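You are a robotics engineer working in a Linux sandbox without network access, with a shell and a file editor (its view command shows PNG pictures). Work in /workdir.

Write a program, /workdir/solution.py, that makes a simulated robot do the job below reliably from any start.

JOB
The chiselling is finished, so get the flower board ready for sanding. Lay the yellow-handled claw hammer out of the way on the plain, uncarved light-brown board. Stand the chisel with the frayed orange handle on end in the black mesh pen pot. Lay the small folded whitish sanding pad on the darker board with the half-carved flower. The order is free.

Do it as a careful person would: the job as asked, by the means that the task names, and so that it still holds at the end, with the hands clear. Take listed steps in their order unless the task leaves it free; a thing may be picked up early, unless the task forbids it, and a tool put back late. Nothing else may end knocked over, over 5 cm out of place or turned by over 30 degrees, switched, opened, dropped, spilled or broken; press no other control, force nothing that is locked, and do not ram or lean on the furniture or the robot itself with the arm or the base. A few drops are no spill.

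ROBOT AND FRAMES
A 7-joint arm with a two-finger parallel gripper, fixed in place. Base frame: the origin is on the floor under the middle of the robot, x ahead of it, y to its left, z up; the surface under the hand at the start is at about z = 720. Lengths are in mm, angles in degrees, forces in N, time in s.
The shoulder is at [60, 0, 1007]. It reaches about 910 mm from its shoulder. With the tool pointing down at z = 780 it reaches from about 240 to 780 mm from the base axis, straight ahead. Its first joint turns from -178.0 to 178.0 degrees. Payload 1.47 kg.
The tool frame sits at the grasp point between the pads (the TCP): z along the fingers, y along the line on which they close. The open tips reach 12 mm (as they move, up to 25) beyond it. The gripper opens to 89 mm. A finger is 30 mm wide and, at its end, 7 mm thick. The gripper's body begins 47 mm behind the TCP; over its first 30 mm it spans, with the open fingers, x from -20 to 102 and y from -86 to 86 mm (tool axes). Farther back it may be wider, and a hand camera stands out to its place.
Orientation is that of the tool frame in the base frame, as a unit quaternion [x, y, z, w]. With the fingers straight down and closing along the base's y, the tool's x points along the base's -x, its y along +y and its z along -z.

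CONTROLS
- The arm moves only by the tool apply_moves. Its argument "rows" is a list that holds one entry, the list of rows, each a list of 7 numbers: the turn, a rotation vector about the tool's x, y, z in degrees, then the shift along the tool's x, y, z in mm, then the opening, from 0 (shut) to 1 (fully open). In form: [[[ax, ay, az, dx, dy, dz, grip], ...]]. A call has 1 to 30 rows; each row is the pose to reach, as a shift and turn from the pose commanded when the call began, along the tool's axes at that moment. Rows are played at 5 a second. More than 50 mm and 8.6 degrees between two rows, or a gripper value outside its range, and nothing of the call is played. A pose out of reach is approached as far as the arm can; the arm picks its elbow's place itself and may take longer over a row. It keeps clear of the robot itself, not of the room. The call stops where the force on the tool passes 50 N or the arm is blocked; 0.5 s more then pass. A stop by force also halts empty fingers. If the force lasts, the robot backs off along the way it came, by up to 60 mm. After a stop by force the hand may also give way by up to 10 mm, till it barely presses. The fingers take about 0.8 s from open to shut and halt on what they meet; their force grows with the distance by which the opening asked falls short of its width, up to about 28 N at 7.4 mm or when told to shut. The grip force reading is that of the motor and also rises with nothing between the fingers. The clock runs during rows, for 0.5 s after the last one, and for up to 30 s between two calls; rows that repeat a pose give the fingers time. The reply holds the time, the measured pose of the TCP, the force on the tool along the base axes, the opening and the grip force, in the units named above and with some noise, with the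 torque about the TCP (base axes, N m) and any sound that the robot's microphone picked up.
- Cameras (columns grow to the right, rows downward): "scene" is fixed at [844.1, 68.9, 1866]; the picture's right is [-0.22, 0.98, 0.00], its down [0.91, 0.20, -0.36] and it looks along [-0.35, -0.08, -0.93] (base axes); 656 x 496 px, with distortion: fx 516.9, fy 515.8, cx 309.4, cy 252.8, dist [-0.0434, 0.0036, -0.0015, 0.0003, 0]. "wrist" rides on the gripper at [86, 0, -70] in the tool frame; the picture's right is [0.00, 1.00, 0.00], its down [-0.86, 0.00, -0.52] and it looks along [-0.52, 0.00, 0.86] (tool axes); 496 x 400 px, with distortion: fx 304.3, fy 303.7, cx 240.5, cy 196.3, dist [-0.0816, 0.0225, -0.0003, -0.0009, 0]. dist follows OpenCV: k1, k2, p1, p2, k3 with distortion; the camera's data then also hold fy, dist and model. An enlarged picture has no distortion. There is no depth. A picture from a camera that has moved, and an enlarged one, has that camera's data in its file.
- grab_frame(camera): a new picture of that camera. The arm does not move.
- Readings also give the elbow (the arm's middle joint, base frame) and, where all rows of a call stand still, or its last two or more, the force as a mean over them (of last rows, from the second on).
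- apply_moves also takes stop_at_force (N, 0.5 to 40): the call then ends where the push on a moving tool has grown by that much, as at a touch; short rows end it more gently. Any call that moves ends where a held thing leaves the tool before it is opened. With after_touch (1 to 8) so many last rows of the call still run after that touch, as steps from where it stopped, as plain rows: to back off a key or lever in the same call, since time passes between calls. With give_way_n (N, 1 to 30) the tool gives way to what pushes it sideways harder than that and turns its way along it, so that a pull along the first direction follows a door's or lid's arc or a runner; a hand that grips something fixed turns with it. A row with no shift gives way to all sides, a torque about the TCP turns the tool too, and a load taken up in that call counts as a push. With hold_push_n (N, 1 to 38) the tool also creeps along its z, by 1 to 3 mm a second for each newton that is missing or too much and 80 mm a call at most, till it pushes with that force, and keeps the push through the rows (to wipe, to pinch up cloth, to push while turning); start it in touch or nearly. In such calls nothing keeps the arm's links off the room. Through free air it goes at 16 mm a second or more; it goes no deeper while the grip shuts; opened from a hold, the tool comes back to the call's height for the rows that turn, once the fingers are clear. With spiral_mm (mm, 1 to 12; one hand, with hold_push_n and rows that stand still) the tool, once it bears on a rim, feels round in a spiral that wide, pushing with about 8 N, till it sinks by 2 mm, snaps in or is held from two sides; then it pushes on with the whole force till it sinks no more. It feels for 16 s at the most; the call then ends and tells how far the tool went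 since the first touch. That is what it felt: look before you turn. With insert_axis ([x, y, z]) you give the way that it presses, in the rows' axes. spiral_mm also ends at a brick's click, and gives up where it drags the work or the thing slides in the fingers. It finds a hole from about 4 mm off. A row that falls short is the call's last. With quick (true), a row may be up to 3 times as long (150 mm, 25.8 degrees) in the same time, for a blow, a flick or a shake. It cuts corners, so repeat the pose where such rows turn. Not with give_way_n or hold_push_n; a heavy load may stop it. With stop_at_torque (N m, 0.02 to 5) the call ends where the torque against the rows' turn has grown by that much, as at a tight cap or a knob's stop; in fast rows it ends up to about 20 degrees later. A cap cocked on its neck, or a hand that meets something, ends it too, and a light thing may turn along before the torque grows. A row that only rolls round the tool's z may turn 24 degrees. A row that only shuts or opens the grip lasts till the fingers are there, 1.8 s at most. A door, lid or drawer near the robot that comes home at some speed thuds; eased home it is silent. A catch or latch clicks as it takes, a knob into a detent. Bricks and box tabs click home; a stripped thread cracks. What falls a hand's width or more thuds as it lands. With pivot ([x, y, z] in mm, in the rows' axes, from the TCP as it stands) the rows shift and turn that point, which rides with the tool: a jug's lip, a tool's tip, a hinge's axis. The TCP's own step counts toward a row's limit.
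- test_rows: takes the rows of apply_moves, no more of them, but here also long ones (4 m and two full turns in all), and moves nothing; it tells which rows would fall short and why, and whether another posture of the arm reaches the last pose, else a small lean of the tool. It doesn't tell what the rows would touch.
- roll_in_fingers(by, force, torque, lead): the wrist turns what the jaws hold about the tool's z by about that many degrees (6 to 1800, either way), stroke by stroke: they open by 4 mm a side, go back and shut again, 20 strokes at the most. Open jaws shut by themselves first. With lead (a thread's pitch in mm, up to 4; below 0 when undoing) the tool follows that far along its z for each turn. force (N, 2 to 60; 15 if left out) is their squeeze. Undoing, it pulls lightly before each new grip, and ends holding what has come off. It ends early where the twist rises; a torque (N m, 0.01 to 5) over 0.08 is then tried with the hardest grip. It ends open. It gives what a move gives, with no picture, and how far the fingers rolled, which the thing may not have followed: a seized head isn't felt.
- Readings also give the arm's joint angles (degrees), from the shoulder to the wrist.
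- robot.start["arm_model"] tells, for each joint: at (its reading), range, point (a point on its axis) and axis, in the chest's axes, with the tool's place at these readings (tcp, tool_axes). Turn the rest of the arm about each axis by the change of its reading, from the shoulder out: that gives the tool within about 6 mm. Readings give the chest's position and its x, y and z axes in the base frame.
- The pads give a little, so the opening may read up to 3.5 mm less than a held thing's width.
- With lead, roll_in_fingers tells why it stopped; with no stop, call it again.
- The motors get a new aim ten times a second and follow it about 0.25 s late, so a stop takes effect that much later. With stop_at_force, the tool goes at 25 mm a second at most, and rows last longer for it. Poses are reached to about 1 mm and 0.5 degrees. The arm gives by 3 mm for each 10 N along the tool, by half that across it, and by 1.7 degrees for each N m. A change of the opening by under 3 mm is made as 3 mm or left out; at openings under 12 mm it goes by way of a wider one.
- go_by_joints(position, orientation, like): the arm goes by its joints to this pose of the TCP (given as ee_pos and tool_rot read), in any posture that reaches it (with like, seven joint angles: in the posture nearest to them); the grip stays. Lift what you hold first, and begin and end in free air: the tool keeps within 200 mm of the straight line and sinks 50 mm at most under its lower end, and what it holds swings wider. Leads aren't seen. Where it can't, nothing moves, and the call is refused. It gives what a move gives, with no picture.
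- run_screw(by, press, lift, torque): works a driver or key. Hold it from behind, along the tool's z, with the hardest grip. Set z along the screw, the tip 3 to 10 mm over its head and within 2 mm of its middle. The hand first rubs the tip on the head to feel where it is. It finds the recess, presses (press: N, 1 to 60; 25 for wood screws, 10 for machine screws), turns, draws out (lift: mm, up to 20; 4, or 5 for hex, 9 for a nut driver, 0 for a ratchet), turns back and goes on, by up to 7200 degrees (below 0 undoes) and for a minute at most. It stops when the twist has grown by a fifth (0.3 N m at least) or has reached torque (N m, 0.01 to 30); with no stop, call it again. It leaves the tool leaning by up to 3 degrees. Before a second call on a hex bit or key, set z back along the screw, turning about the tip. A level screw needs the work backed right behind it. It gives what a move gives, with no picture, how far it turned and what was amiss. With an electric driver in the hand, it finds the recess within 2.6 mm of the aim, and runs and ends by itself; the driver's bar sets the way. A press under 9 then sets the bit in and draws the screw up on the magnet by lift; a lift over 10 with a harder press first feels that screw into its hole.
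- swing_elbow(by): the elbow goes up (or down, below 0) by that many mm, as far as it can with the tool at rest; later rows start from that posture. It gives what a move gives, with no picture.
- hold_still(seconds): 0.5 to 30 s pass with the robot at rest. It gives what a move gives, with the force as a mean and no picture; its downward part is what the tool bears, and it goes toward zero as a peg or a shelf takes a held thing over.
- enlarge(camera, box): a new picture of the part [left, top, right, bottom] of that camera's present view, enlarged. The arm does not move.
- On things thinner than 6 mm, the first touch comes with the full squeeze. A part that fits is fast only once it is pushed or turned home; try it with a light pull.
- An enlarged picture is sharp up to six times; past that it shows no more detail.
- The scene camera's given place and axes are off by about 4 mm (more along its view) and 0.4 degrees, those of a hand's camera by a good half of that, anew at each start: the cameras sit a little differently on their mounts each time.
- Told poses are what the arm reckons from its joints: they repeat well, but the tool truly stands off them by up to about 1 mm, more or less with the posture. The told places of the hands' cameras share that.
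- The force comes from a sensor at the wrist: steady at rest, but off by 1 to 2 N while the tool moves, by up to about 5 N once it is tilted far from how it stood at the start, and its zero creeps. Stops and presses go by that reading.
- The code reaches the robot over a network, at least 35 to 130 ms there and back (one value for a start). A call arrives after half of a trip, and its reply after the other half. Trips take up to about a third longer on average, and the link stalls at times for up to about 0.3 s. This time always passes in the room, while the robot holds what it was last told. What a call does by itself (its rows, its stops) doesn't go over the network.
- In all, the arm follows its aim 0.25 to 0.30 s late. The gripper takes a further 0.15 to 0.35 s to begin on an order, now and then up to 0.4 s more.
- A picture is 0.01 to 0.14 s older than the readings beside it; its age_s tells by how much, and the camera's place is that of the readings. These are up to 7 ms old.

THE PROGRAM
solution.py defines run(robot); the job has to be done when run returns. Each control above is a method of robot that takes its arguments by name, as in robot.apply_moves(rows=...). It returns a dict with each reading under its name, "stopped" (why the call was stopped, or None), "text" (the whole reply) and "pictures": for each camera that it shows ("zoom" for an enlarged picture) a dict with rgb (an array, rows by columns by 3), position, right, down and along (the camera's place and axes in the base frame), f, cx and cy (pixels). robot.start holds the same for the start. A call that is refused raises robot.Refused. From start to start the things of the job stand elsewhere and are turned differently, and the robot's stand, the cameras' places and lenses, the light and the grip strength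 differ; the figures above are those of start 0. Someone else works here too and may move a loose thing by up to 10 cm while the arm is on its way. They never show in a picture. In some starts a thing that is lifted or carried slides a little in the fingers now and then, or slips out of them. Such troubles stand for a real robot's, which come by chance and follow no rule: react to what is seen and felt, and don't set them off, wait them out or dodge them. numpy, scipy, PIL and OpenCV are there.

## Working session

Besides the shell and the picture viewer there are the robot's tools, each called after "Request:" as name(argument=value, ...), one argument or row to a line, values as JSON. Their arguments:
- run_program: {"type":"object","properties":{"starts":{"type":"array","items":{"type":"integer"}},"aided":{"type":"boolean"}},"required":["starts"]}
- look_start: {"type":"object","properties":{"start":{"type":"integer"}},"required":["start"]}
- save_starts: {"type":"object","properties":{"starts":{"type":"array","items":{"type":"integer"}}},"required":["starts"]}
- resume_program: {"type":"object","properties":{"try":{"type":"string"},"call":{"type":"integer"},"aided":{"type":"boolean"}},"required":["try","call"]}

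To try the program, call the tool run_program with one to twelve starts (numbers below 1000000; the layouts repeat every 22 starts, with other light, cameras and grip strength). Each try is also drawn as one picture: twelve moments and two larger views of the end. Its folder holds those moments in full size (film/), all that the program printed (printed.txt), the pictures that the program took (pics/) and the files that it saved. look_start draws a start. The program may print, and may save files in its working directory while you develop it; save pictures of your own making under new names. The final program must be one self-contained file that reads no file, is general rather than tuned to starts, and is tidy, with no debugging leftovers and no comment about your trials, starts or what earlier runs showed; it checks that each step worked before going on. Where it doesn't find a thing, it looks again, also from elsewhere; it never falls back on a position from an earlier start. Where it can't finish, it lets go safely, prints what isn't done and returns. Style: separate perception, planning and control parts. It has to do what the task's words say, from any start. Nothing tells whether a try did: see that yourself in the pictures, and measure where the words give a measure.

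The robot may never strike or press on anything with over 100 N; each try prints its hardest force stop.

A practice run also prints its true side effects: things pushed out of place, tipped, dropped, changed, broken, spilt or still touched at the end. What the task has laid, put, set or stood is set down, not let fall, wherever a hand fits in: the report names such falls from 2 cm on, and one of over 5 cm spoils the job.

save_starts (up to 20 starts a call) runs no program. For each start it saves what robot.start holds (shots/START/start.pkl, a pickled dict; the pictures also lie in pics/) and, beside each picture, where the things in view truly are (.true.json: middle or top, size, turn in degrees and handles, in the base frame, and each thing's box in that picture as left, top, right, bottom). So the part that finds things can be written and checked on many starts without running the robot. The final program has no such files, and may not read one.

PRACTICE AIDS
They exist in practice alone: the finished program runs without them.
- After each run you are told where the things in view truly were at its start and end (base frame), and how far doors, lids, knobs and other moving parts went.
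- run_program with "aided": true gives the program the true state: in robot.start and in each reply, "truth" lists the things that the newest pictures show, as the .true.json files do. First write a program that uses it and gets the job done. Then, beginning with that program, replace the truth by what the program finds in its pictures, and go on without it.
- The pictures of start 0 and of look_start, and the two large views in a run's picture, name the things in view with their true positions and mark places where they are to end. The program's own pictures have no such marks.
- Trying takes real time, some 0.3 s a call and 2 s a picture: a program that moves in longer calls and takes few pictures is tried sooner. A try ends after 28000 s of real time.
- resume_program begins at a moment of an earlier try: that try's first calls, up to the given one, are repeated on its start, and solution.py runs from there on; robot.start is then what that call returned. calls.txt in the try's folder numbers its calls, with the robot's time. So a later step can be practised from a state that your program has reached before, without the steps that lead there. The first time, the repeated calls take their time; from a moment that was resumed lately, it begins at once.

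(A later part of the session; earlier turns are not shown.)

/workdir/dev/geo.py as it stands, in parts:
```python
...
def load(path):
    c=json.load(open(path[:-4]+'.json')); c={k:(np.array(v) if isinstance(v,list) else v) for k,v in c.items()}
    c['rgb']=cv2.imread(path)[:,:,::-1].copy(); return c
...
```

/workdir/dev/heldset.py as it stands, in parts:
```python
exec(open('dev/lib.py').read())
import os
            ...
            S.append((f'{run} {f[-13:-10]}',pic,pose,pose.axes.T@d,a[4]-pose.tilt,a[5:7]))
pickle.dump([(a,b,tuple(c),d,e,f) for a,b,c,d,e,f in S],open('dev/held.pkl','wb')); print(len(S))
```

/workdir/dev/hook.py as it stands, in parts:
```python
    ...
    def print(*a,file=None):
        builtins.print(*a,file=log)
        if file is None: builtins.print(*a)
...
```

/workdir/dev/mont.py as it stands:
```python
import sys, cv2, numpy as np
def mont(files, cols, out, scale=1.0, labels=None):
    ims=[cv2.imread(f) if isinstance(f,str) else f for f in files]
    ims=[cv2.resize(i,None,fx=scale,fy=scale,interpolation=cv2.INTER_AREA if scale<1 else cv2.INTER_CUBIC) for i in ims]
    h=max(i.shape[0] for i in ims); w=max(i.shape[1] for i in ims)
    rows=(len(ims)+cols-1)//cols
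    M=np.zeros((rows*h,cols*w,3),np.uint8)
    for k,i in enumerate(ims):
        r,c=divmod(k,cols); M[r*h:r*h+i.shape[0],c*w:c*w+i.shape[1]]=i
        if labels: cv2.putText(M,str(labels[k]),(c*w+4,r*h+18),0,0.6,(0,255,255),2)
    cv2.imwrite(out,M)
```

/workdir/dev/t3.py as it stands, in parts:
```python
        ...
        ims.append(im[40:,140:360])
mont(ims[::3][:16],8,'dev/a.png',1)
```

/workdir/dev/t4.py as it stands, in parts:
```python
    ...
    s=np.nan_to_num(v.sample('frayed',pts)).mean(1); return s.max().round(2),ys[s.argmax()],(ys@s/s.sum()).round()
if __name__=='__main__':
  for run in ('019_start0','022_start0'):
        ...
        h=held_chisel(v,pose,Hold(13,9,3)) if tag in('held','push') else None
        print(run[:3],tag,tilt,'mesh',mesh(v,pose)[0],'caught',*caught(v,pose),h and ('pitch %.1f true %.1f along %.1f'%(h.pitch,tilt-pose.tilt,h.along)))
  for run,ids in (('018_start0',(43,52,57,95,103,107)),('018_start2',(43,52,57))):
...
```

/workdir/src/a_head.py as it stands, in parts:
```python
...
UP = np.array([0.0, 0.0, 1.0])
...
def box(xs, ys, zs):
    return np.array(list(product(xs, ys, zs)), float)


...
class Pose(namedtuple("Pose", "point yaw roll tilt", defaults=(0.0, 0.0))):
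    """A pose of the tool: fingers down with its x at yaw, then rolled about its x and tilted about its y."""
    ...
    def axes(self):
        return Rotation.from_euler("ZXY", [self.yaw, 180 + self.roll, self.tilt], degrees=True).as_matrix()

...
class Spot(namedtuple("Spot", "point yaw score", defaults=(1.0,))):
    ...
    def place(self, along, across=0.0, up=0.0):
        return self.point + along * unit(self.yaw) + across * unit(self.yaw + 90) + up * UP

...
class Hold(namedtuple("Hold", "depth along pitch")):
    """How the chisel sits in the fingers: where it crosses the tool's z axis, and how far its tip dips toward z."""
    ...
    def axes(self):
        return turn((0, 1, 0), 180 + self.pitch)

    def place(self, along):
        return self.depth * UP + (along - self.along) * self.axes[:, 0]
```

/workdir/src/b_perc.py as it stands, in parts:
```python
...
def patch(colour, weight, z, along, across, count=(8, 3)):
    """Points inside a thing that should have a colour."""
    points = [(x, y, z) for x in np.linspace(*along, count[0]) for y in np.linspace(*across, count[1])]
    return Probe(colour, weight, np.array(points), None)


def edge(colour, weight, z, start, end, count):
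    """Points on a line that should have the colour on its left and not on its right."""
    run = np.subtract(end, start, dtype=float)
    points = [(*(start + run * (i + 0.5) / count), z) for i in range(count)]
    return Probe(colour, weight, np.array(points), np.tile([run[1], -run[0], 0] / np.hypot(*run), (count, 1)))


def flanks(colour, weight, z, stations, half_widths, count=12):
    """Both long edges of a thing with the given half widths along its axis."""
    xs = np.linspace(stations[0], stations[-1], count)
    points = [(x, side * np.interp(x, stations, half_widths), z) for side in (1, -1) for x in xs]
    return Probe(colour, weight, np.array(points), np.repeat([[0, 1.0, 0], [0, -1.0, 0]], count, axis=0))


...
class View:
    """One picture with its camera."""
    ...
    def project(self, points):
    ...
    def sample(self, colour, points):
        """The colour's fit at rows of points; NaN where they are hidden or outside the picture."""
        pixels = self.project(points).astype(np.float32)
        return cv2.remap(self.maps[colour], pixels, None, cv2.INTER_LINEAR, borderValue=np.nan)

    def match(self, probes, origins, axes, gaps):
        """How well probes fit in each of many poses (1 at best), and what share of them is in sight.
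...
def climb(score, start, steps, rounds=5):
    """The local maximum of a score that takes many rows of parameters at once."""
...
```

```bash
cd /workdir && cat > dev/t6.py <<'EOF'
exec(open('dev/lib.py').read())
S=pickle.load(open('dev/held.pkl','rb'))
G=[s for s in S if s[2][3]>40 and abs(s[4])<12]
st=np.array([-30,-25,-20,-15,-10,-5,0,5,10,20,30,40,45,55,60,75,90])
W=[];ims=[]
for name,pic,pose,c,pitch,ft in G:
    pose=Pose(*pose); v=View(pic); ax=Hold(0,0,pitch).axes; o=c-43*ax[:,0]
    P=lambda loc: pose.point+(o+loc@ax.T)@pose.axes.T
    row=[]
    for a in st:
        h=np.interp(a,(-36,-10,15,35,47,52,64,66,100),(14.6,15,14.2,12.3,10.8,9.5,9.5,5,5)); ys=np.arange(h-2.5,h+2.5,0.05); r=[]
        for side in(1,-1):
            f=lambda d: v.sample('any',np.array([P(box(a+np.arange(-2,2.1),[side*(y+d)],[0])) for y in ys]))
            g=np.linalg.norm(f(0.3)-f(-0.3),axis=2).mean(1); r.append(ys[np.nanargmax(np.nan_to_num(g))])
        row.append(np.mean(r))
    def ed(xs,z,col,sg):
        f=lambda d: v.sample(col,np.array([P(box([x+d],np.arange(-5,5.1,1),[z])) for x in xs]))
        g=f(0.5)-f(-0.5); g=np.linalg.norm(g,axis=2) if col=='any' else sg*g
        return xs[np.argmax(np.nan_to_num(g).mean(1))]
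    row+=[ed(np.arange(-70,-56,.1),0,'any',1),ed(np.arange(44,58,.1),10,'any',1)]
    W.append(row); print(name,np.array(row))
    g=np.array([P(box([a],np.arange(-30,30,.2),[0])) for a in np.arange(-75,135,.4)]); px=v.project(g).astype(np.float32)
    ims.append(cv2.remap(pic['rgb'][...,::-1],px,None,cv2.INTER_LINEAR))
print(st);print(np.median(W,0));np.set_printoptions(precision=2);print(np.std(W,0))
mont(ims[:4]+ims[-6:],5,'dev/a.png')
EOF
python3 dev/t6.py
```

```text
018_start0 34 [ 15.   15.1  15.3  15.3  15.3  15.2  15.   14.9  14.8  12.5  14.2  12.2  11.7   9.9   9.1   7.    5.6 -65.1  46.5]
018_start0 41 [ 15.6  15.2  15.7  15.4  15.4  15.3  15.1  13.8  14.2  12.3  14.1  13.2  12.6   9.9   9.1   5.5   5.5 -64.6  46.4]
018_start0 82 [ 14.3  15.7  15.9  15.9  16.   15.8  15.7  15.4  16.   13.8  13.4  13.6  12.3  10.6   8.9   6.4   4.8 -64.   47.3]
018_start2 33 [ 14.7  14.7  14.8  15.1  15.1  14.9  14.7  14.6  14.4  13.9  14.1  11.8  11.1   9.8   9.4   3.9   5.3 -65.6  45.5]
018_start2 40 [ 15.4  15.4  15.5  15.4  15.6  15.5  15.2  15.1  14.9  13.1  14.3  13.4  13.   11.   10.8   4.    5.6 -69.3  46. ]
021_start0 061 [ 15.1  15.   16.1  15.4  15.3  15.3  15.1  15.4  13.7  13.5  14.1  12.4  12.6   9.5   8.5   5.2   5.6 -65.9  45.6]
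021_start0 076 [ 14.7  14.8  14.9  15.   14.9  14.9  14.7  13.3  13.3  13.1  13.6  12.   12.3   8.7   9.6   4.    5.7 -65.2  44. ]
021_start0 091 [ 14.8  14.8  14.8  15.1  15.   14.9  14.7  14.4  13.2  13.1  13.8  12.1  10.8   9.   10.1   4.    6.  -65.2  44. ]
021_start0 106 [ 14.7  14.8  14.7  15.1  15.   14.9  14.7  15.2  13.1  13.1  13.8  11.9  12.3  10.1   9.7   4.1   5.5 -65.2  44. ]
021_start0 121 [ 14.9  15.   14.8  15.1  15.1  15.   14.8  14.4  13.2  13.3  13.9  12.   11.5   9.5   9.9   4.1   5.5 -65.8  44.2]
021_start0 135 [ 14.7  15.2  15.2  15.2  15.2  15.1  14.9  13.6  13.5  14.7  13.8  12.3  11.8   9.5  10.2   4.    5.6 -64.4  44.8]
021_start0 150 [ 14.8  14.9  15.   15.1  15.1  15.   14.8  16.3  13.2  13.1  15.2  11.9  11.7   8.9  10.3   4.    5.6 -66.   44. ]
022_start0 064 [ 14.7  15.5  15.2  15.1  15.   14.9  14.7  15.2  13.3  13.2  13.9  12.1  12.1   9.2   9.5   4.2   6.4 -66.9  44. ]
022_start0 082 [ 15.   15.   15.2  14.7  15.2  15.1  14.9  14.8  14.6  14.8  13.8  10.9  10.8   9.7   9.1   4.    5.5 -65.2  44.5]
022_start0 101 [ 14.8  14.9  14.9  15.   15.   14.9  14.7  15.3  13.   13.   13.9  12.   10.8  10.8   9.9   4.    5.7 -65.5  44. ]
022_start0 119 [ 14.7  14.8  15.2  15.2  15.1  14.9  14.7  13.4  13.3  13.5  12.7  12.2  11.6  10.    9.6   4.1   5.5 -66.2  44.6]
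022_start0 137 [ 14.8  14.6  15.6  15.1  15.   14.9  14.7  15.1  13.4  13.1  15.2  12.2  11.6  10.5   9.5   4.    5.7 -65.8  44.1]
025_start3 34 [ 14.6  14.7  15.   15.1  15.   14.9  14.7  15.4  15.5  13.5  15.2  12.9  12.3  10.6   9.1   5.3   5.9 -67.5  44. ]
025_start3 38 [ 14.6  15.1  15.1  15.4  15.3  15.2  15.   14.9  13.   13.7  14.1  12.3  11.4  11.2   9.4   5.8   5.9 -67.8  45.2]
025_start4 98 [ 16.   16.   16.   15.9  15.8  15.9  15.8  15.7  15.5  13.4  13.2  12.2  11.4  10.3  10.7   6.9   6.1 -63.1  47.2]
025_start5 34 [ 14.5  14.7  14.8  15.3  15.2  15.1  14.8  15.2  15.5  14.   15.1  11.9  11.3  10.    9.7   6.8   7.  -64.1  46.6]
025_start5 38 [ 15.7  15.   15.1  15.1  15.4  15.3  15.3  15.   14.3  11.4  13.1  12.4  12.   10.7   9.4   7.4   6.4 -62.7  48.3]
025_start6 35 [ 14.7  14.9  14.9  15.3  15.2  15.1  14.9  13.4  15.3  13.9  15.2  12.3  11.6   9.6   8.8   5.3   5.7 -66.3  44.4]
025_start6 39 [ 15.   14.9  15.1  15.3  15.2  15.2  15.   14.9  12.7  14.3  14.   12.2  11.8   9.9  10.7   4.5   5.6 -64.5  45.1]
[-30 -25 -20 -15 -10  -5   0   5  10  20  30  40  45  55  60  75  90]
[ 14.8  15.   15.1  15.2  15.2  15.1  14.9  14.9  13.6  13.3  13.9  12.2  11.7   9.9   9.6   4.2   5.6 -65.4  44.7]
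[0.38 0.33 0.39 0.27 0.26 0.29 0.3  0.76 0.98 0.71 0.68 0.55 0.58 0.65 0.6  1.16 0.42 1.43 1.26]
```

View /workdir/dev/a.png

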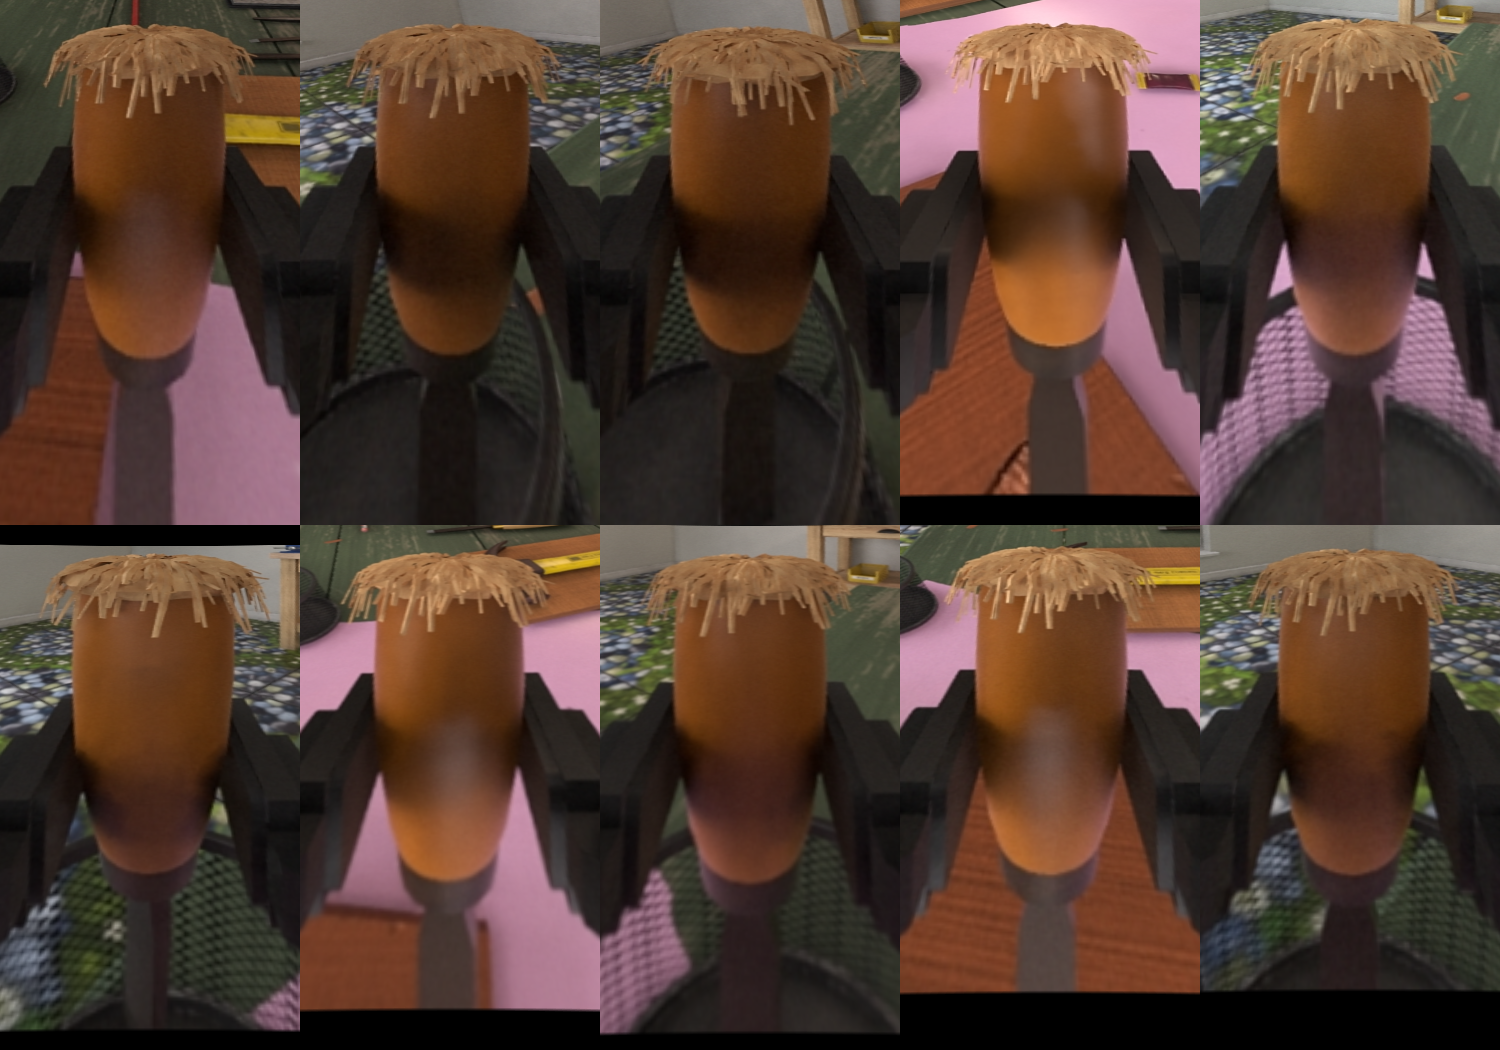

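```bash
cd /workdir && cat > dev/t5.py <<'EOF'
exec(open('dev/lib.py').read())
S=pickle.load(open('dev/held.pkl','rb'))
def model(butt=-65,fer=45,k=1.0):
    return [patch("frayed", 1, 12, (-57, -50), (-8, 8), (2, 4)), edge("frayed", 2, 0, (butt, 7), (butt, -7), 6),
            patch("wood", 1, 10, (-30, 0), (-6, 6), (4, 2)), patch("wood", 0.5, 10, (fer-10, fer-4), (-3, 3), (2, 2)),
            flanks("any", 3, 0, (-28, -12, 0), k*np.array((14.8, 15.15, 14.9)),14),flanks("any", 0.7, 0, (36,46), (12.6,11.4),4),
            edge("wood", 1, 10, (fer, -3), (fer, 3), 4), edge("any", 1, 10, (fer, -3), (fer, 3), 4),
            patch("dark", 1, 9, (fer+5, fer+11), (-4, 4), (2, 2))]
def fit(view,pose,M,hold=Hold(13,9,3)):
    axes=pose.axes
    def score(rows,gaps):
        turns=Rotation.from_euler('y',180+rows[:,2:3],degrees=True).as_matrix()
        origins=rows[:,:1]*UP+rows[:,3:]*(0,1,0)-rows[:,1:2]*turns[:,:,0]
        return view.match(M,pose.point+origins@axes.T,axes@turns,gaps)[0]
    rows=(*hold,0)+box(range(-14,11,2),range(-20,17,2),range(-14,25,2),[0]) if 0 else np.array([*hold,0])+np.array(list(product(range(-14,11,2),range(-20,17,2),range(-14,25,2),[0])))
    best=climb(lambda r:score(r,[0.3,0.7,1.5]),rows[np.argmax(score(rows,[1,2.5]))],[1,1,1,0.4],rounds=4)
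    return Hold(*best[:3]),score(best[None],[1.5])[0],best[3]
if __name__=='__main__':
  import time
  V=[View(s[1]) for s in S]
  for kw in [dict(),dict(fer=46),dict(butt=-64.5,k=1.005)]:
    E=[];t=time.time()
    for v,(name,pic,pose,c,pitch,ft) in zip(V,S):
        h,s,y=fit(v,Pose(*pose),model(**kw)); e=h.place(43)-c
        if pose[3]<10 and abs(pitch)<13: pitch=3
        if not kw: print(name,'tilt %.0f'%pose[3],'pitch %.1f'%pitch,'| fit',np.array(h),'%.2f %.1f'%(s,y),'err c',e[[0,2]],'pitch %.1f'%(h.pitch-pitch))
        if abs(pitch)<13 and 'start4 98' not in name: E.append([e[0],e[2],h.pitch-pitch])
    print(kw,np.mean(E,0),np.std(E,0),(time.time()-t)/len(S))
EOF
python3 dev/t5.py
```

```text
018_start0 34 tilt 50 pitch 6.9 | fit [12.8  9.2  6.8] 0.93 0.2 err c [ 0.2 -1.4] pitch -0.1
018_start0 41 tilt 84 pitch 6.1 | fit [13.5  8.9  6. ] 0.95 0.0 err c [ 0.4 -0.9] pitch -0.1
018_start0 75 tilt 50 pitch 70.2 | fit [17.8  8.   2.4] 0.93 -0.7 err c [-2.1 -0. ] pitch -67.8
018_start0 82 tilt 82 pitch 5.0 | fit [17.5  8.1  2.8] 0.95 0.3 err c [-1.5 -0.5] pitch -2.2
018_start2 33 tilt 50 pitch 2.3 | fit [15.1  7.8  2.4] 0.92 0.1 err c [ 0.5 -1. ] pitch 0.1
018_start2 40 tilt 89 pitch 3.3 | fit [19.2  8.1  2.6] 0.93 0.1 err c [ 0.9 -1.4] pitch -0.7
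021_start0 061 tilt 80 pitch 5.9 | fit [15.6  7.6  3.2] 0.98 -0.5 err c [-0.8 -0.1] pitch -2.7
021_start0 076 tilt 81 pitch 2.7 | fit [14.6  9.5 -0.4] 0.98 -0.4 err c [-0.2  0.7] pitch -3.1
021_start0 091 tilt 80 pitch 2.8 | fit [14.1  9.1  2.5] 0.97 0.0 err c [0.3 0.7] pitch -0.3
021_start0 106 tilt 83 pitch 4.0 | fit [13.4  8.9  2.8] 0.97 0.2 err c [0.  0.6] pitch -1.3
021_start0 121 tilt 83 pitch 3.2 | fit [14.2  9.1  1.8] 0.97 0.2 err c [ 0.8 -0.2] pitch -1.4
021_start0 135 tilt 84 pitch 1.8 | fit [12.9 10.4  2.8] 0.98 0.4 err c [ 0.1 -0. ] pitch 1.0
021_start0 150 tilt 78 pitch 1.9 | fit [13.5  9.   1.6] 0.97 0.2 err c [0.9 0.3] pitch -0.3
022_start0 064 tilt 79 pitch 6.2 | fit [14.8  8.2  4. ] 0.98 -0.4 err c [0.9 0.4] pitch -2.2
022_start0 082 tilt 82 pitch 3.9 | fit [17.1 11.   0.9] 0.98 -0.7 err c [-0.5  0.2] pitch -3.1
022_start0 101 tilt 82 pitch 2.7 | fit [13.9  9.4  2.1] 0.98 0.4 err c [0.8 0.2] pitch -0.6
022_start0 119 tilt 82 pitch 4.7 | fit [18.9  2.6  2.2] 0.97 0.0 err c [ 0.  -0.3] pitch -2.5
022_start0 137 tilt 79 pitch 3.2 | fit [12.6  9.1  2.2] 0.97 0.2 err c [ 0.1 -0. ] pitch -1.0
025_start3 30 tilt -0 pitch 3.0 | fit [12.1  8.1  2. ] 0.92 0.1 err c [-0.2 -1. ] pitch -1.0
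025_start3 34 tilt 50 pitch 8.9 | fit [ 9.5 22.5  1.6] 0.87 0.2 err c [13.2 -8.7] pitch -7.3
025_start3 38 tilt 77 pitch 8.5 | fit [13.  11.   9.2] 0.94 0.2 err c [ 2.7 -1.7] pitch 0.8
025_start4 44 tilt 0 pitch 3.0 | fit [12.6  6.9  1.6] 0.92 0.3 err c [ 0.1 -0.2] pitch -1.4
025_start4 68 tilt -0 pitch 114.1 | fit [ 5.5 15.5 -0.5] 0.93 0.2 err c [-1.   0.4] pitch -114.6
025_start4 83 tilt 0 pitch 119.9 | fit [ 7.1 15.2 -1.6] 0.93 0.1 err c [-1.2  0.6] pitch -121.5
025_start4 87 tilt 50 pitch 58.9 | fit [ 9.6 16.8  1.9] 0.90 0.2 err c [-1.7 -0.2] pitch -57.0
025_start4 94 tilt 50 pitch 57.2 | fit [ 7.9 24.1  1.4] 0.90 0.5 err c [ 5.5 -4.9] pitch -55.8
025_start4 98 tilt 87 pitch 2.3 | fit [ 7.9 24.1  2.1] 0.97 0.4 err c [ 5.5 -5. ] pitch -0.2
025_start5 30 tilt 0 pitch 3.0 | fit [14.6  7.4 -1.2] 0.91 -0.5 err c [-2.3 -0.3] pitch -4.2
025_start5 34 tilt 50 pitch 3.8 | fit [16.5  7.2 -4.8] 0.93 -0.9 err c [-2.9 -0.2] pitch -8.6
025_start5 38 tilt 82 pitch 4.0 | fit [13.9  9.8  2.5] 0.94 0.4 err c [-2.2 -1. ] pitch -1.5
025_start6 30 tilt 0 pitch 3.0 | fit [12.8  9.   1.8] 0.93 0.2 err c [-0.4 -0.8] pitch -1.2
025_start6 35 tilt 50 pitch 3.0 | fit [12.   9.8  2.8] 0.95 -0.2 err c [ 1.4 -1. ] pitch -0.2
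025_start6 39 tilt 82 pitch 2.6 | fit [13.4  9.   0.8] 0.98 0.1 err c [-0.3 -0.4] pitch -1.9
{} [ 0.4 -0.7 -1.7] [2.7 1.7 2.1] 0.09685683972907788
{'fer': 46} [ 0.6 -0.1 -1.4] [2.8 1.8 2.8] 0.09354660005280466
{'butt': -64.5, 'k': 1.005} [ 0.8 -0.9 -2.2] [2.7 1.8 2.2] 0.09912875204375296
```

```bash
cd /workdir; wc -l src/*.py; cat src/a_head.py src/b_perc.py
```

```text
  103 src/a_head.py
  337 src/b_perc.py
  240 src/c_plan.py
  100 src/d_ctrl.py
  295 src/e_job.py
 1075 total
"""Clear up after chiselling: hammer onto the plain board, chisel into the pen pot, pad onto the flower board.

Lengths are in mm, angles in degrees and forces in N, in the base frame unless said otherwise.
"""
from collections import namedtuple
from itertools import product

import cv2
import numpy as np
from scipy.spatial.transform import Rotation

TABLE = 721.0                               # top of the cloth on the bench
BOARD_TOP = 738.0
POT_RIM, POT_RADIUS = 818.0, 40.0
CHISEL_BUTT, CHISEL_TIP = -63.0, 149.0      # along the chisel, from the middle of its handle
SHOULDER = np.array([60.0, 0.0, 0.0])
UP = np.array([0.0, 0.0, 1.0])


# ------------------------------------------------------------------ geometry

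def unit(yaw):
    return np.array([np.cos(np.radians(yaw)), np.sin(np.radians(yaw)), 0.0])


def wrap(angle):
    return (angle + 180) % 360 - 180


def at_height(point, z):
    return np.array([point[0], point[1], z], float)


def azimuth(point):
    return np.degrees(np.arctan2(point[1], point[0] - SHOULDER[0]))


def radius(point):
    return np.hypot(point[0] - SHOULDER[0], point[1])


def polar(reach, angle, z):
    return at_height(SHOULDER + reach * unit(angle), z)


def flat_distance(a, b):
    return np.hypot(a[0] - b[0], a[1] - b[1])


def turn(axis, degrees):
    return Rotation.from_rotvec(np.asarray(axis) * degrees, degrees=True).as_matrix()


def box(xs, ys, zs):
    return np.array(list(product(xs, ys, zs)), float)


def fingertip_reach(opening):
    """How far the fingertips stand beyond the TCP."""
    return np.interp(opening, (28, 40, 52, 70, 89), (24.9, 24.2, 22.7, 18.5, 12))


class Pose(namedtuple("Pose", "point yaw roll tilt", defaults=(0.0, 0.0))):
    """A pose of the tool: fingers down with its x at yaw, then rolled about its x and tilted about its y."""

    @property
    def axes(self):
        return Rotation.from_euler("ZXY", [self.yaw, 180 + self.roll, self.tilt], degrees=True).as_matrix()

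    @staticmethod
    def of(point, axes):
        yaw, roll, tilt = Rotation.from_matrix(axes).as_euler("ZXY", degrees=True)
        return Pose(np.array(point, float), yaw + 180, -roll, wrap(tilt + 180))

    def moved(self, shift):
        return self._replace(point=self.point + shift)

    def backed(self, distance):
        return self.moved(-distance * self.axes[:, 2])


class Spot(namedtuple("Spot", "point yaw score", defaults=(1.0,))):
    """Where a thing lies: its origin, on the surface that bears it, and the heading of its long axis."""

    def place(self, along, across=0.0, up=0.0):
        return self.point + along * unit(self.yaw) + across * unit(self.yaw + 90) + up * UP

    def local(self, point):
        offset = point - self.point
        return np.array([offset @ unit(self.yaw), offset @ unit(self.yaw + 90)])


class Hold(namedtuple("Hold", "depth along pitch")):
    """How the chisel sits in the fingers: where it crosses the tool's z axis, and how far its tip dips toward z."""

    @property
    def axes(self):
        return turn((0, 1, 0), 180 + self.pitch)

    def place(self, along):
        return self.depth * UP + (along - self.along) * self.axes[:, 0]


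# ------------------------------------------------------------------ perception

CLOTH = np.array([0.80, 0.60, 0.70])


def ramp(value, start, end):
    return np.clip((value - start) / (end - start), 0, 1)


def hue_sat_val(rgb):
    hue, sat, val = cv2.split(cv2.cvtColor(rgb, cv2.COLOR_RGB2HSV))
    return (hue + 90) % 360 - 90, sat, val


def balanced(rgb):
    """The picture without its colour cast and at standard brightness, judged by the pink cloth if that is in it."""
    hue, sat, val = hue_sat_val(rgb)
    cloth = (hue > -70) & (hue < -3) & (sat > 0.15) & (sat < 0.45) & (val > 0.4)
    unclipped = cloth & (val < 0.98)
    if cloth.mean() < 0.02 or unclipped.mean() < 0.002:
        return rgb
    tint = np.median(rgb[unclipped], axis=0)
    exposure = np.clip(CLOTH[1] / np.median(rgb[cloth][:, 1]), 0.7, 1.35)
    return rgb * (exposure * (CLOTH / CLOTH[1]) / (tint / tint[1])).astype(np.float32)


def colour_maps(rgb):
    """For each colour of the job, how well each pixel fits it (0 to 1; 'black' is left unbounded).

    'any' holds all three channels, for edges between whatever colours; 'mesh' is the contrast of fine texture.
    """
    rgb = balanced(cv2.GaussianBlur(rgb.astype(np.float32) / 255, (0, 0), 0.6))
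    hue, sat, val = hue_sat_val(rgb)
    tones = np.log(rgb + 0.03)
    red, green, blue = cv2.split(tones)

    def band(a, b, c, d):
        return np.minimum(ramp(hue, a, b), ramp(hue, d, c))

    wood = band(2, 9, 32, 38) * ramp(sat, 0.38, 0.52) * ramp(val, 0.15, 0.25)
    white = ramp(sat, 0.2, 0.12) * ramp(val, 0.35, 0.5)
    teal = band(160, 175, 215, 235) * ramp(sat, 0.12, 0.25)
    return {
        "yellow": band(32, 39, 58, 66) * ramp(sat, 0.45, 0.65) * ramp(val, 0.25, 0.4),
        "wood": wood,
        "orange": wood * ramp(hue, 20, 23) * ramp(sat, 0.45, 0.58),
        "brown": wood * ramp(hue, 24, 21),
        "frayed": band(15, 22, 36, 42) * ramp(sat, 0.25, 0.35) * ramp(sat, 0.68, 0.58) * ramp(val, 0.3, 0.42),
        "bare": np.maximum(band(-80, -65, -2, 6) * ramp(sat, 0.08, 0.15) * ramp(val, 0.3, 0.42),
                           band(40, 55, 130, 150) * ramp(sat, 0.55, 0.45) * ramp(sat, 0.06, 0.12)),
        "white": white,
        "teal": teal,
        "pad": np.maximum(white, teal),
        "dark": ramp(val, 0.46, 0.34) * ramp(sat, 0.55, 0.42),
        "black": 2 * (-0.85 - green - 3 * np.maximum(green - (red + blue) / 2, 0)),
        "any": 2 * tones,
        "mesh": cv2.medianBlur(np.abs(green - cv2.GaussianBlur(green, (0, 0), 2)), 5),
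    }


Probe = namedtuple("Probe", "colour weight points normals")
Shape = namedtuple("Shape", "probes core yaws threshold slack", defaults=(1.2,))


def patch(colour, weight, z, along, across, count=(8, 3)):
    """Points inside a thing that should have a colour."""
    points = [(x, y, z) for x in np.linspace(*along, count[0]) for y in np.linspace(*across, count[1])]
    return Probe(colour, weight, np.array(points), None)


def edge(colour, weight, z, start, end, count):
    """Points on a line that should have the colour on its left and not on its right."""
    run = np.subtract(end, start, dtype=float)
    points = [(*(start + run * (i + 0.5) / count), z) for i in range(count)]
    return Probe(colour, weight, np.array(points), np.tile([run[1], -run[0], 0] / np.hypot(*run), (count, 1)))


def flanks(colour, weight, z, stations, half_widths, count=12):
    """Both long edges of a thing with the given half widths along its axis."""
    xs = np.linspace(stations[0], stations[-1], count)
    points = [(x, side * np.interp(x, stations, half_widths), z) for side in (1, -1) for x in xs]
    return Probe(colour, weight, np.array(points), np.repeat([[0, 1.0, 0], [0, -1.0, 0]], count, axis=0))


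def ring(colour, weight, z, size, count=32):
    normals = np.array([unit(360 * i / count) for i in range(count)])
    return Probe(colour, weight, normals * size + z * UP, normals)


def board_shape(colour, length, width):
    x, y = length / 2, width / 2
    return Shape([patch(colour, 2, 17, (12 - x, x - 12), (12 - y, y - 12), (8, 4)),
                  flanks("wood", 2, 9, (8 - x, x - 8), (y, y)),
                  edge("wood", 1, 9, (x, -y), (x, y), 8), edge("wood", 1, 9, (-x, y), (-x, -y), 8)],
                 core=48, yaws=np.arange(0, 180, 5), threshold=0.72, slack=6.0)


HANDLE = (-36, -10, 15, 35, 47), (14.6, 15, 14.2, 12.3, 10.8)       # the chisel's: stations and half widths
BOARD_SIZES = {"plain board": (280, 150), "flower board": (367, 178)}

# Each thing's x runs along it: from the hammer's head to its grip, to the chisel's tip, to the pad's wide end.
SHAPES = {
    "hammer": Shape([patch("yellow", 2, 18, (-70, 70), (-9, 9), (10, 2)),
                     flanks("yellow", 2, 14, (-72, -30, 68), (13.8, 13.3, 14.8)),
                     edge("yellow", 1, 21, (-76, 9), (-76, -9), 4), edge("yellow", 0.5, 23, (77, -9), (77, 9), 4),
                     patch("dark", 1, 15, (-113, -103), (-42, 42), (2, 6)),
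                     patch("dark", 1, 20, (95, 165), (-8, 8), (5, 2))],
                    core=9, yaws=np.arange(0, 360, 6), threshold=0.62),
    "chisel": Shape([patch("orange", 3, 17, (-38, 44), (-6, 6), (8, 2)), flanks("any", 3, 15, *HANDLE),
                     edge("orange", 1, 21, (50, -6), (50, 6), 4), edge("any", 1.5, 17, (-63, 9), (-63, -9), 4),
                     patch("dark", 1, 9, (60, 140), (-2, 2), (8, 2)), flanks("any", 2.5, 9, (75, 140), (4.5, 5.5), 8)],
                    core=9, yaws=np.arange(0, 360, 6), threshold=0.78),
    "pad": Shape([patch("pad", 1, 7, (-62, 62), (-6, 6), (10, 2)), patch("white", 1, 7, (-38, 58), (-6, 6), (8, 2)),
                  patch("teal", 1, 7, (-64, -53), (-5, 5), (3, 2)),
                  flanks("pad", 3, 6, (-66, -10, 30, 66), (9.5, 14.2, 16, 16.3)),
                  edge("pad", 0.7, 7, (69, -12), (69, 12), 4), edge("pad", 0.7, 7, (-69, 7), (-69, -7), 4)],
                 core=9, yaws=np.arange(0, 360, 6), threshold=0.58),
    "pot": Shape([patch("black", 1, 3, (-22, 22), (-22, 22), (4, 4)),
                  ring("black", 3, 3, POT_RADIUS - 1), ring("black", 1, POT_RIM - TABLE - 1, POT_RADIUS)],
                 core=15, yaws=np.zeros(1), threshold=0.55),
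    "plain board": board_shape("orange", *BOARD_SIZES["plain board"]),
    "flower board": board_shape("brown", *BOARD_SIZES["flower board"]),
}


class View:
    """One picture with its camera."""

    def __init__(self, picture):
        self.position = np.array(picture["position"], float)
        self.axes = np.array([picture[key] for key in ("right", "down", "along")], float)
        self.focal = picture["f"], picture.get("fy", picture["f"])
        self.centre = picture["cx"], picture["cy"]
        self.lens = list(picture["dist"]) if "dist" in picture else [0.0] * 5
        self.maps = colour_maps(picture["rgb"])
        self.height, self.width = picture["rgb"].shape[:2]

    def project(self, points):
        x, y, depth = np.moveaxis((points - self.position) @ self.axes.T, -1, 0)
        depth = np.maximum(depth, 1.0)
        x, y = np.clip(x / depth, -3, 3), np.clip(y / depth, -3, 3)
        k1, k2, p1, p2, k3 = self.lens
        r2 = np.minimum(x * x + y * y, 1.5)
        gain = 1 + r2 * (k1 + r2 * (k2 + r2 * k3))
        u = x * gain + 2 * p1 * x * y + p2 * (r2 + 2 * x * x)
        v = y * gain + 2 * p2 * x * y + p1 * (r2 + 2 * y * y)
        return np.stack([u * self.focal[0] + self.centre[0], v * self.focal[1] + self.centre[1]], -1)

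    def hide(self, solids):
        """Leave out of account what lies behind convex solids, each given by its corners."""
        hidden = np.zeros((self.height, self.width), np.uint8)
        for corners in solids:
            cv2.fillConvexPoly(hidden, cv2.convexHull(self.project(corners).astype(np.int32)), 1)
        for values in self.maps.values():
            values[hidden > 0] = np.nan

    def sample(self, colour, points):
        """The colour's fit at rows of points; NaN where they are hidden or outside the picture."""
        pixels = self.project(points).astype(np.float32)
        return cv2.remap(self.maps[colour], pixels, None, cv2.INTER_LINEAR, borderValue=np.nan)

    def match(self, probes, origins, axes, gaps):
        """How well probes fit in each of many poses (1 at best), and what share of them is in sight.

        Edges are judged at the given gaps to either side of them.
        """
        total = seen = 0.0
        for probe in probes:
            points = origins[:, None] + probe.points @ axes.transpose(0, 2, 1)
            if probe.normals is None:
                fit = np.clip(self.sample(probe.colour, points), 0, 1)
            else:
                normals = probe.normals @ axes.transpose(0, 2, 1)
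                step = np.hstack([self.sample(probe.colour, points - gap * normals)
                                  - self.sample(probe.colour, points + gap * normals) for gap in gaps])
                fit = np.tanh(np.linalg.norm(step, axis=2)) if probe.colour == "any" else np.clip(step, -1, 1)
            total = total + probe.weight * np.nan_to_num(fit).mean(axis=1)
            seen = seen + probe.weight * np.isfinite(fit).mean(axis=1)
        return total / np.maximum(seen, 1e-6), seen / sum(probe.weight for probe in probes)

    def match_lying(self, shape, rows, floor, gaps):
        """The same for a shape that lies at height floor; a row holds x, y and yaw."""
        origins = np.column_stack([rows[:, :2], np.full(len(rows), floor)])
        return self.match(shape.probes, origins, Rotation.from_euler("z", rows[:, 2:], degrees=True).as_matrix(), gaps)

    def pixel_size(self, point):
        return np.linalg.norm(point - self.position) / self.focal[0]


def climb(score, start, steps, rounds=5):
    """The local maximum of a score that takes many rows of parameters at once."""
    best = np.array(start, float)
    moves = np.array(list(product(*[(0, -step, step) if step else (0,) for step in steps])), float)
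    for _ in range(rounds):
        for _ in range(8):
            pick = np.argmax(score(best + moves))
            best = best + moves[pick]
            if pick == 0:
                break
        moves = moves / 2
    return best


def find(view, name, near=None, floor=TABLE):
    """The best fit of a thing that lies at height floor, near a point or anywhere in reach; None if it is poor."""
    shape = SHAPES[name]
    step = max(6.0, shape.core / 3)

    def score(rows, gaps):
        fit, seen = view.match_lying(shape, rows, floor, gaps)
        return fit * np.minimum(1, seen / 0.65)

    middle, span = (SHOULDER, 950) if near is None else (near, 140)
    x, y = np.meshgrid(*[np.arange(value - span, value + span, step) for value in middle[:2]])
    body = shape.probes[0]
    grid = np.dstack([x, y, np.full(x.shape, floor + body.points[0, 2])])
    cover = np.mean([np.nan_to_num(np.clip(view.sample(body.colour, grid + shape.core * unit(angle)), 0, 1))
                     for angle in range(0, 360, 60)], axis=0)
    seeds = grid[(cover > 0.45) & (radius((x, y)) > 200) & (radius((x, y)) < 950) & (x > -150)]
    if not len(seeds):
        return None
    rough = np.array([score(np.column_stack([seeds[:, :2], np.full(len(seeds), yaw)]), [step]) for yaw in shape.yaws])
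    fits = []
    for _ in range(5):
        k, i = np.unravel_index(np.argmax(rough), rough.shape)
        rough[np.ix_(np.abs(wrap(shape.yaws - shape.yaws[k])) < 40,
                     np.linalg.norm(seeds - seeds[i], axis=1) < 4 * step)] = -1
        gap = max(shape.slack, view.pixel_size(seeds[i]))
        row = climb(lambda rows: score(rows, [gap, 2 * gap, step]), [*seeds[i, :2], shape.yaws[k]],
                    [step / 2, step / 2, 2.0 * (len(shape.yaws) > 1)])
        fits.append(Spot(at_height(row, floor), wrap(row[2]), score(row[None], [max(step / 2, 2 * gap)])[0]))
    best = max(fits, key=lambda spot: spot.score)
    return best if best.score >= shape.threshold else None


def has_moved(view, name, spot, tolerance):
    """Whether the picture shows that a thing is no longer within tolerance of a spot."""
    shifts = (-tolerance / 2, 0, tolerance / 2)
    rows = np.array([*spot.point[:2], spot.yaw]) + np.array(list(product(shifts, shifts, [0])))
    fit, seen = view.match_lying(SHAPES[name], rows, spot.point[2], [tolerance / 2])
    return seen.min() > 0.3 and fit.max() < SHAPES[name].threshold


def beside(view, colour, spot, along, offsets):
    """The share of a colour over a finger's width, at offsets to the left and to the right of a thing's axis."""
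    points = [[spot.place(along + x, side * offset, 8) for x in range(-16, 17, 4)]
              for side in (1, -1) for offset in offsets]
    shares = np.ma.masked_invalid(view.sample(colour, np.array(points))).mean(axis=1)
    return shares.reshape(2, -1)


def lies_on_board(view, spot, grip):
    """Whether there is wood right beside a thing where the fingers are to go."""
    wood = beside(view, "wood", spot, grip.alongs[0], grip.width / 2 + np.arange(4, 11, 2)).filled(0)
    return wood.mean(axis=1).max() > 0.4


def finger_room(view, spot, grip, along):
    """The free room to the left and to the right of a thing, up to 30 mm."""
    gaps = np.arange(4, 31)
    free = beside(view, "wood" if spot.point[2] > TABLE else "bare", spot, along, grip.width / 2 + gaps).filled(1)
    return np.where(free < 0.7, gaps, gaps[-1]).min(axis=1)


def wrist_camera_error(view, pose, opening):
    """By how much the wrist camera misplaces what is near the hand, in the tool's axes, judged by the fingertips."""
    y, z, axes = opening / 2, fingertip_reach(opening), pose.axes
    tips = [edge("black", 1, z, (-13, y), (13, y), 10), edge("black", 1, z, (15, y + 1), (15, y + 6), 5),
            edge("black", 1, z, (13, -y), (-13, -y), 10), edge("black", 1, z, (15, -y - 6), (15, -y - 1), 5)]

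    def score(rows, gaps):
        return view.match(tips, pose.point + rows @ axes.T, np.tile(axes, (len(rows), 1, 1)), gaps)[0]

    rows = box(*[np.arange(-9, 10)] * 3)
    best = climb(lambda rows: score(rows, [0.4, 0.8, 1.2]), rows[np.argmax(score(rows, [1, 2]))], [0.5] * 3, rounds=4)
    return best if score(best[None], [1.2])[0] > 0.6 else np.zeros(3)


HELD_CHISEL = [patch("frayed", 1, 12, (-57, -50), (-8, 8), (2, 4)), edge("frayed", 2, 0, (-63, 8), (-63, -8), 6),
               patch("wood", 1, 12, (-30, 10), (-6, 6), (4, 2)), flanks("any", 3, 0, *HANDLE),
               edge("dark", 1.5, 8.3, (50.5, 4), (50.5, -4), 4), patch("dark", 1, 9, (55, 62), (-4, 4), (2, 2)),
               flanks("any", 1, 0, (56, 64), (9.5, 9.5), 3), patch("dark", 1, 0, (85, 145), (-1, 1), (6, 1)),
               edge("any", 0.5, 0, (149, -3), (149, 3), 3)]


def held_chisel(view, pose, hold):
    """The chisel's hold, changed if the wrist camera shows that it has slid or pivoted; None if it does not fit."""
    axes = pose.axes

    def score(rows, gaps):
        holds = [Hold(hold.depth, *row) for row in rows]
        origins = pose.point + np.array([each.place(0) for each in holds]) @ axes.T
        return view.match(HELD_CHISEL, origins, axes @ np.array([each.axes for each in holds]), gaps)[0]

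    rows = hold[1:] + np.array(list(product(range(-20, 11, 2), range(-16, 31, 2))))
    best = climb(lambda rows: score(rows, [0.5, 1, 2]), rows[np.argmax(score(rows, [1.5, 3]))], [1, 1], rounds=3)
    if score(best[None], [1.5])[0] < 0.55:
        return None
    return hold if np.all(np.abs(best - hold[1:]) < (4, 3)) else Hold(hold.depth, *best)


def shows_mesh(view, pose):
    """Whether the wrist camera sees the pot's wall behind the held chisel's blade."""
    points = np.array([box((-70, -76, -82, -88), side * np.array((13, 16, 19)), (20, 24, 28, 32)) for side in (1, -1)])
    return np.median(np.nan_to_num(view.sample("mesh", pose.point + points @ pose.axes.T)), axis=1).mean() > 0.04


STANDING_HANDLE = [patch("wood", 1, 0, (105, 195), (-7, 7), (10, 2)),
                   flanks("wood", 2, 0, (102, 114, 134, 159, 185), (10.8, 12.3, 14.2, 15, 14.6))]


def standing_chisel(views, pot):
    """The best fit of the chisel standing in the pot: its tip, the direction from tip to butt, and the score."""
    def lines(rows):
        tips = pot.point + np.column_stack([rows[:, :2], np.ones(len(rows))])
        axes = np.column_stack([rows[:, 2:] - rows[:, :2], np.full(len(rows), POT_RIM - TABLE)])
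        return tips, axes / np.linalg.norm(axes, axis=1, keepdims=True)

    def score(rows):
        """A row holds where the axis meets the pot's floor and where it passes the rim, from the pot's middle."""
        tips, axes = lines(rows)
        total = 0.0
        for view in views:
            across = np.cross(axes, tips + 150 * axes - view.position)
            across /= np.linalg.norm(across, axis=1, keepdims=True)
            fit, seen = view.match(STANDING_HANDLE, tips, np.stack([axes, across, np.cross(axes, across)], -1), [2, 5])
            total = total + fit * np.minimum(1, seen / 0.65) / len(views)
        inside = (np.linalg.norm(rows[:, :2], axis=1) < 36) & (np.linalg.norm(rows[:, 2:], axis=1) < 32)
        return np.where(inside, total, 0)

    tips = [np.zeros(2)] + [size * unit(angle)[:2] for size in (16, 32) for angle in range(0, 360, 30)]
    rows = np.array([[*tip, *27 * unit(angle)[:2]] for tip in tips for angle in range(0, 360, 10)])
    best = climb(score, rows[np.argmax(score(rows))], [3, 3, 2, 2], rounds=3)[None]
    tips, axes = lines(best)
    return tips[0], axes[0], score(best)[0]
```

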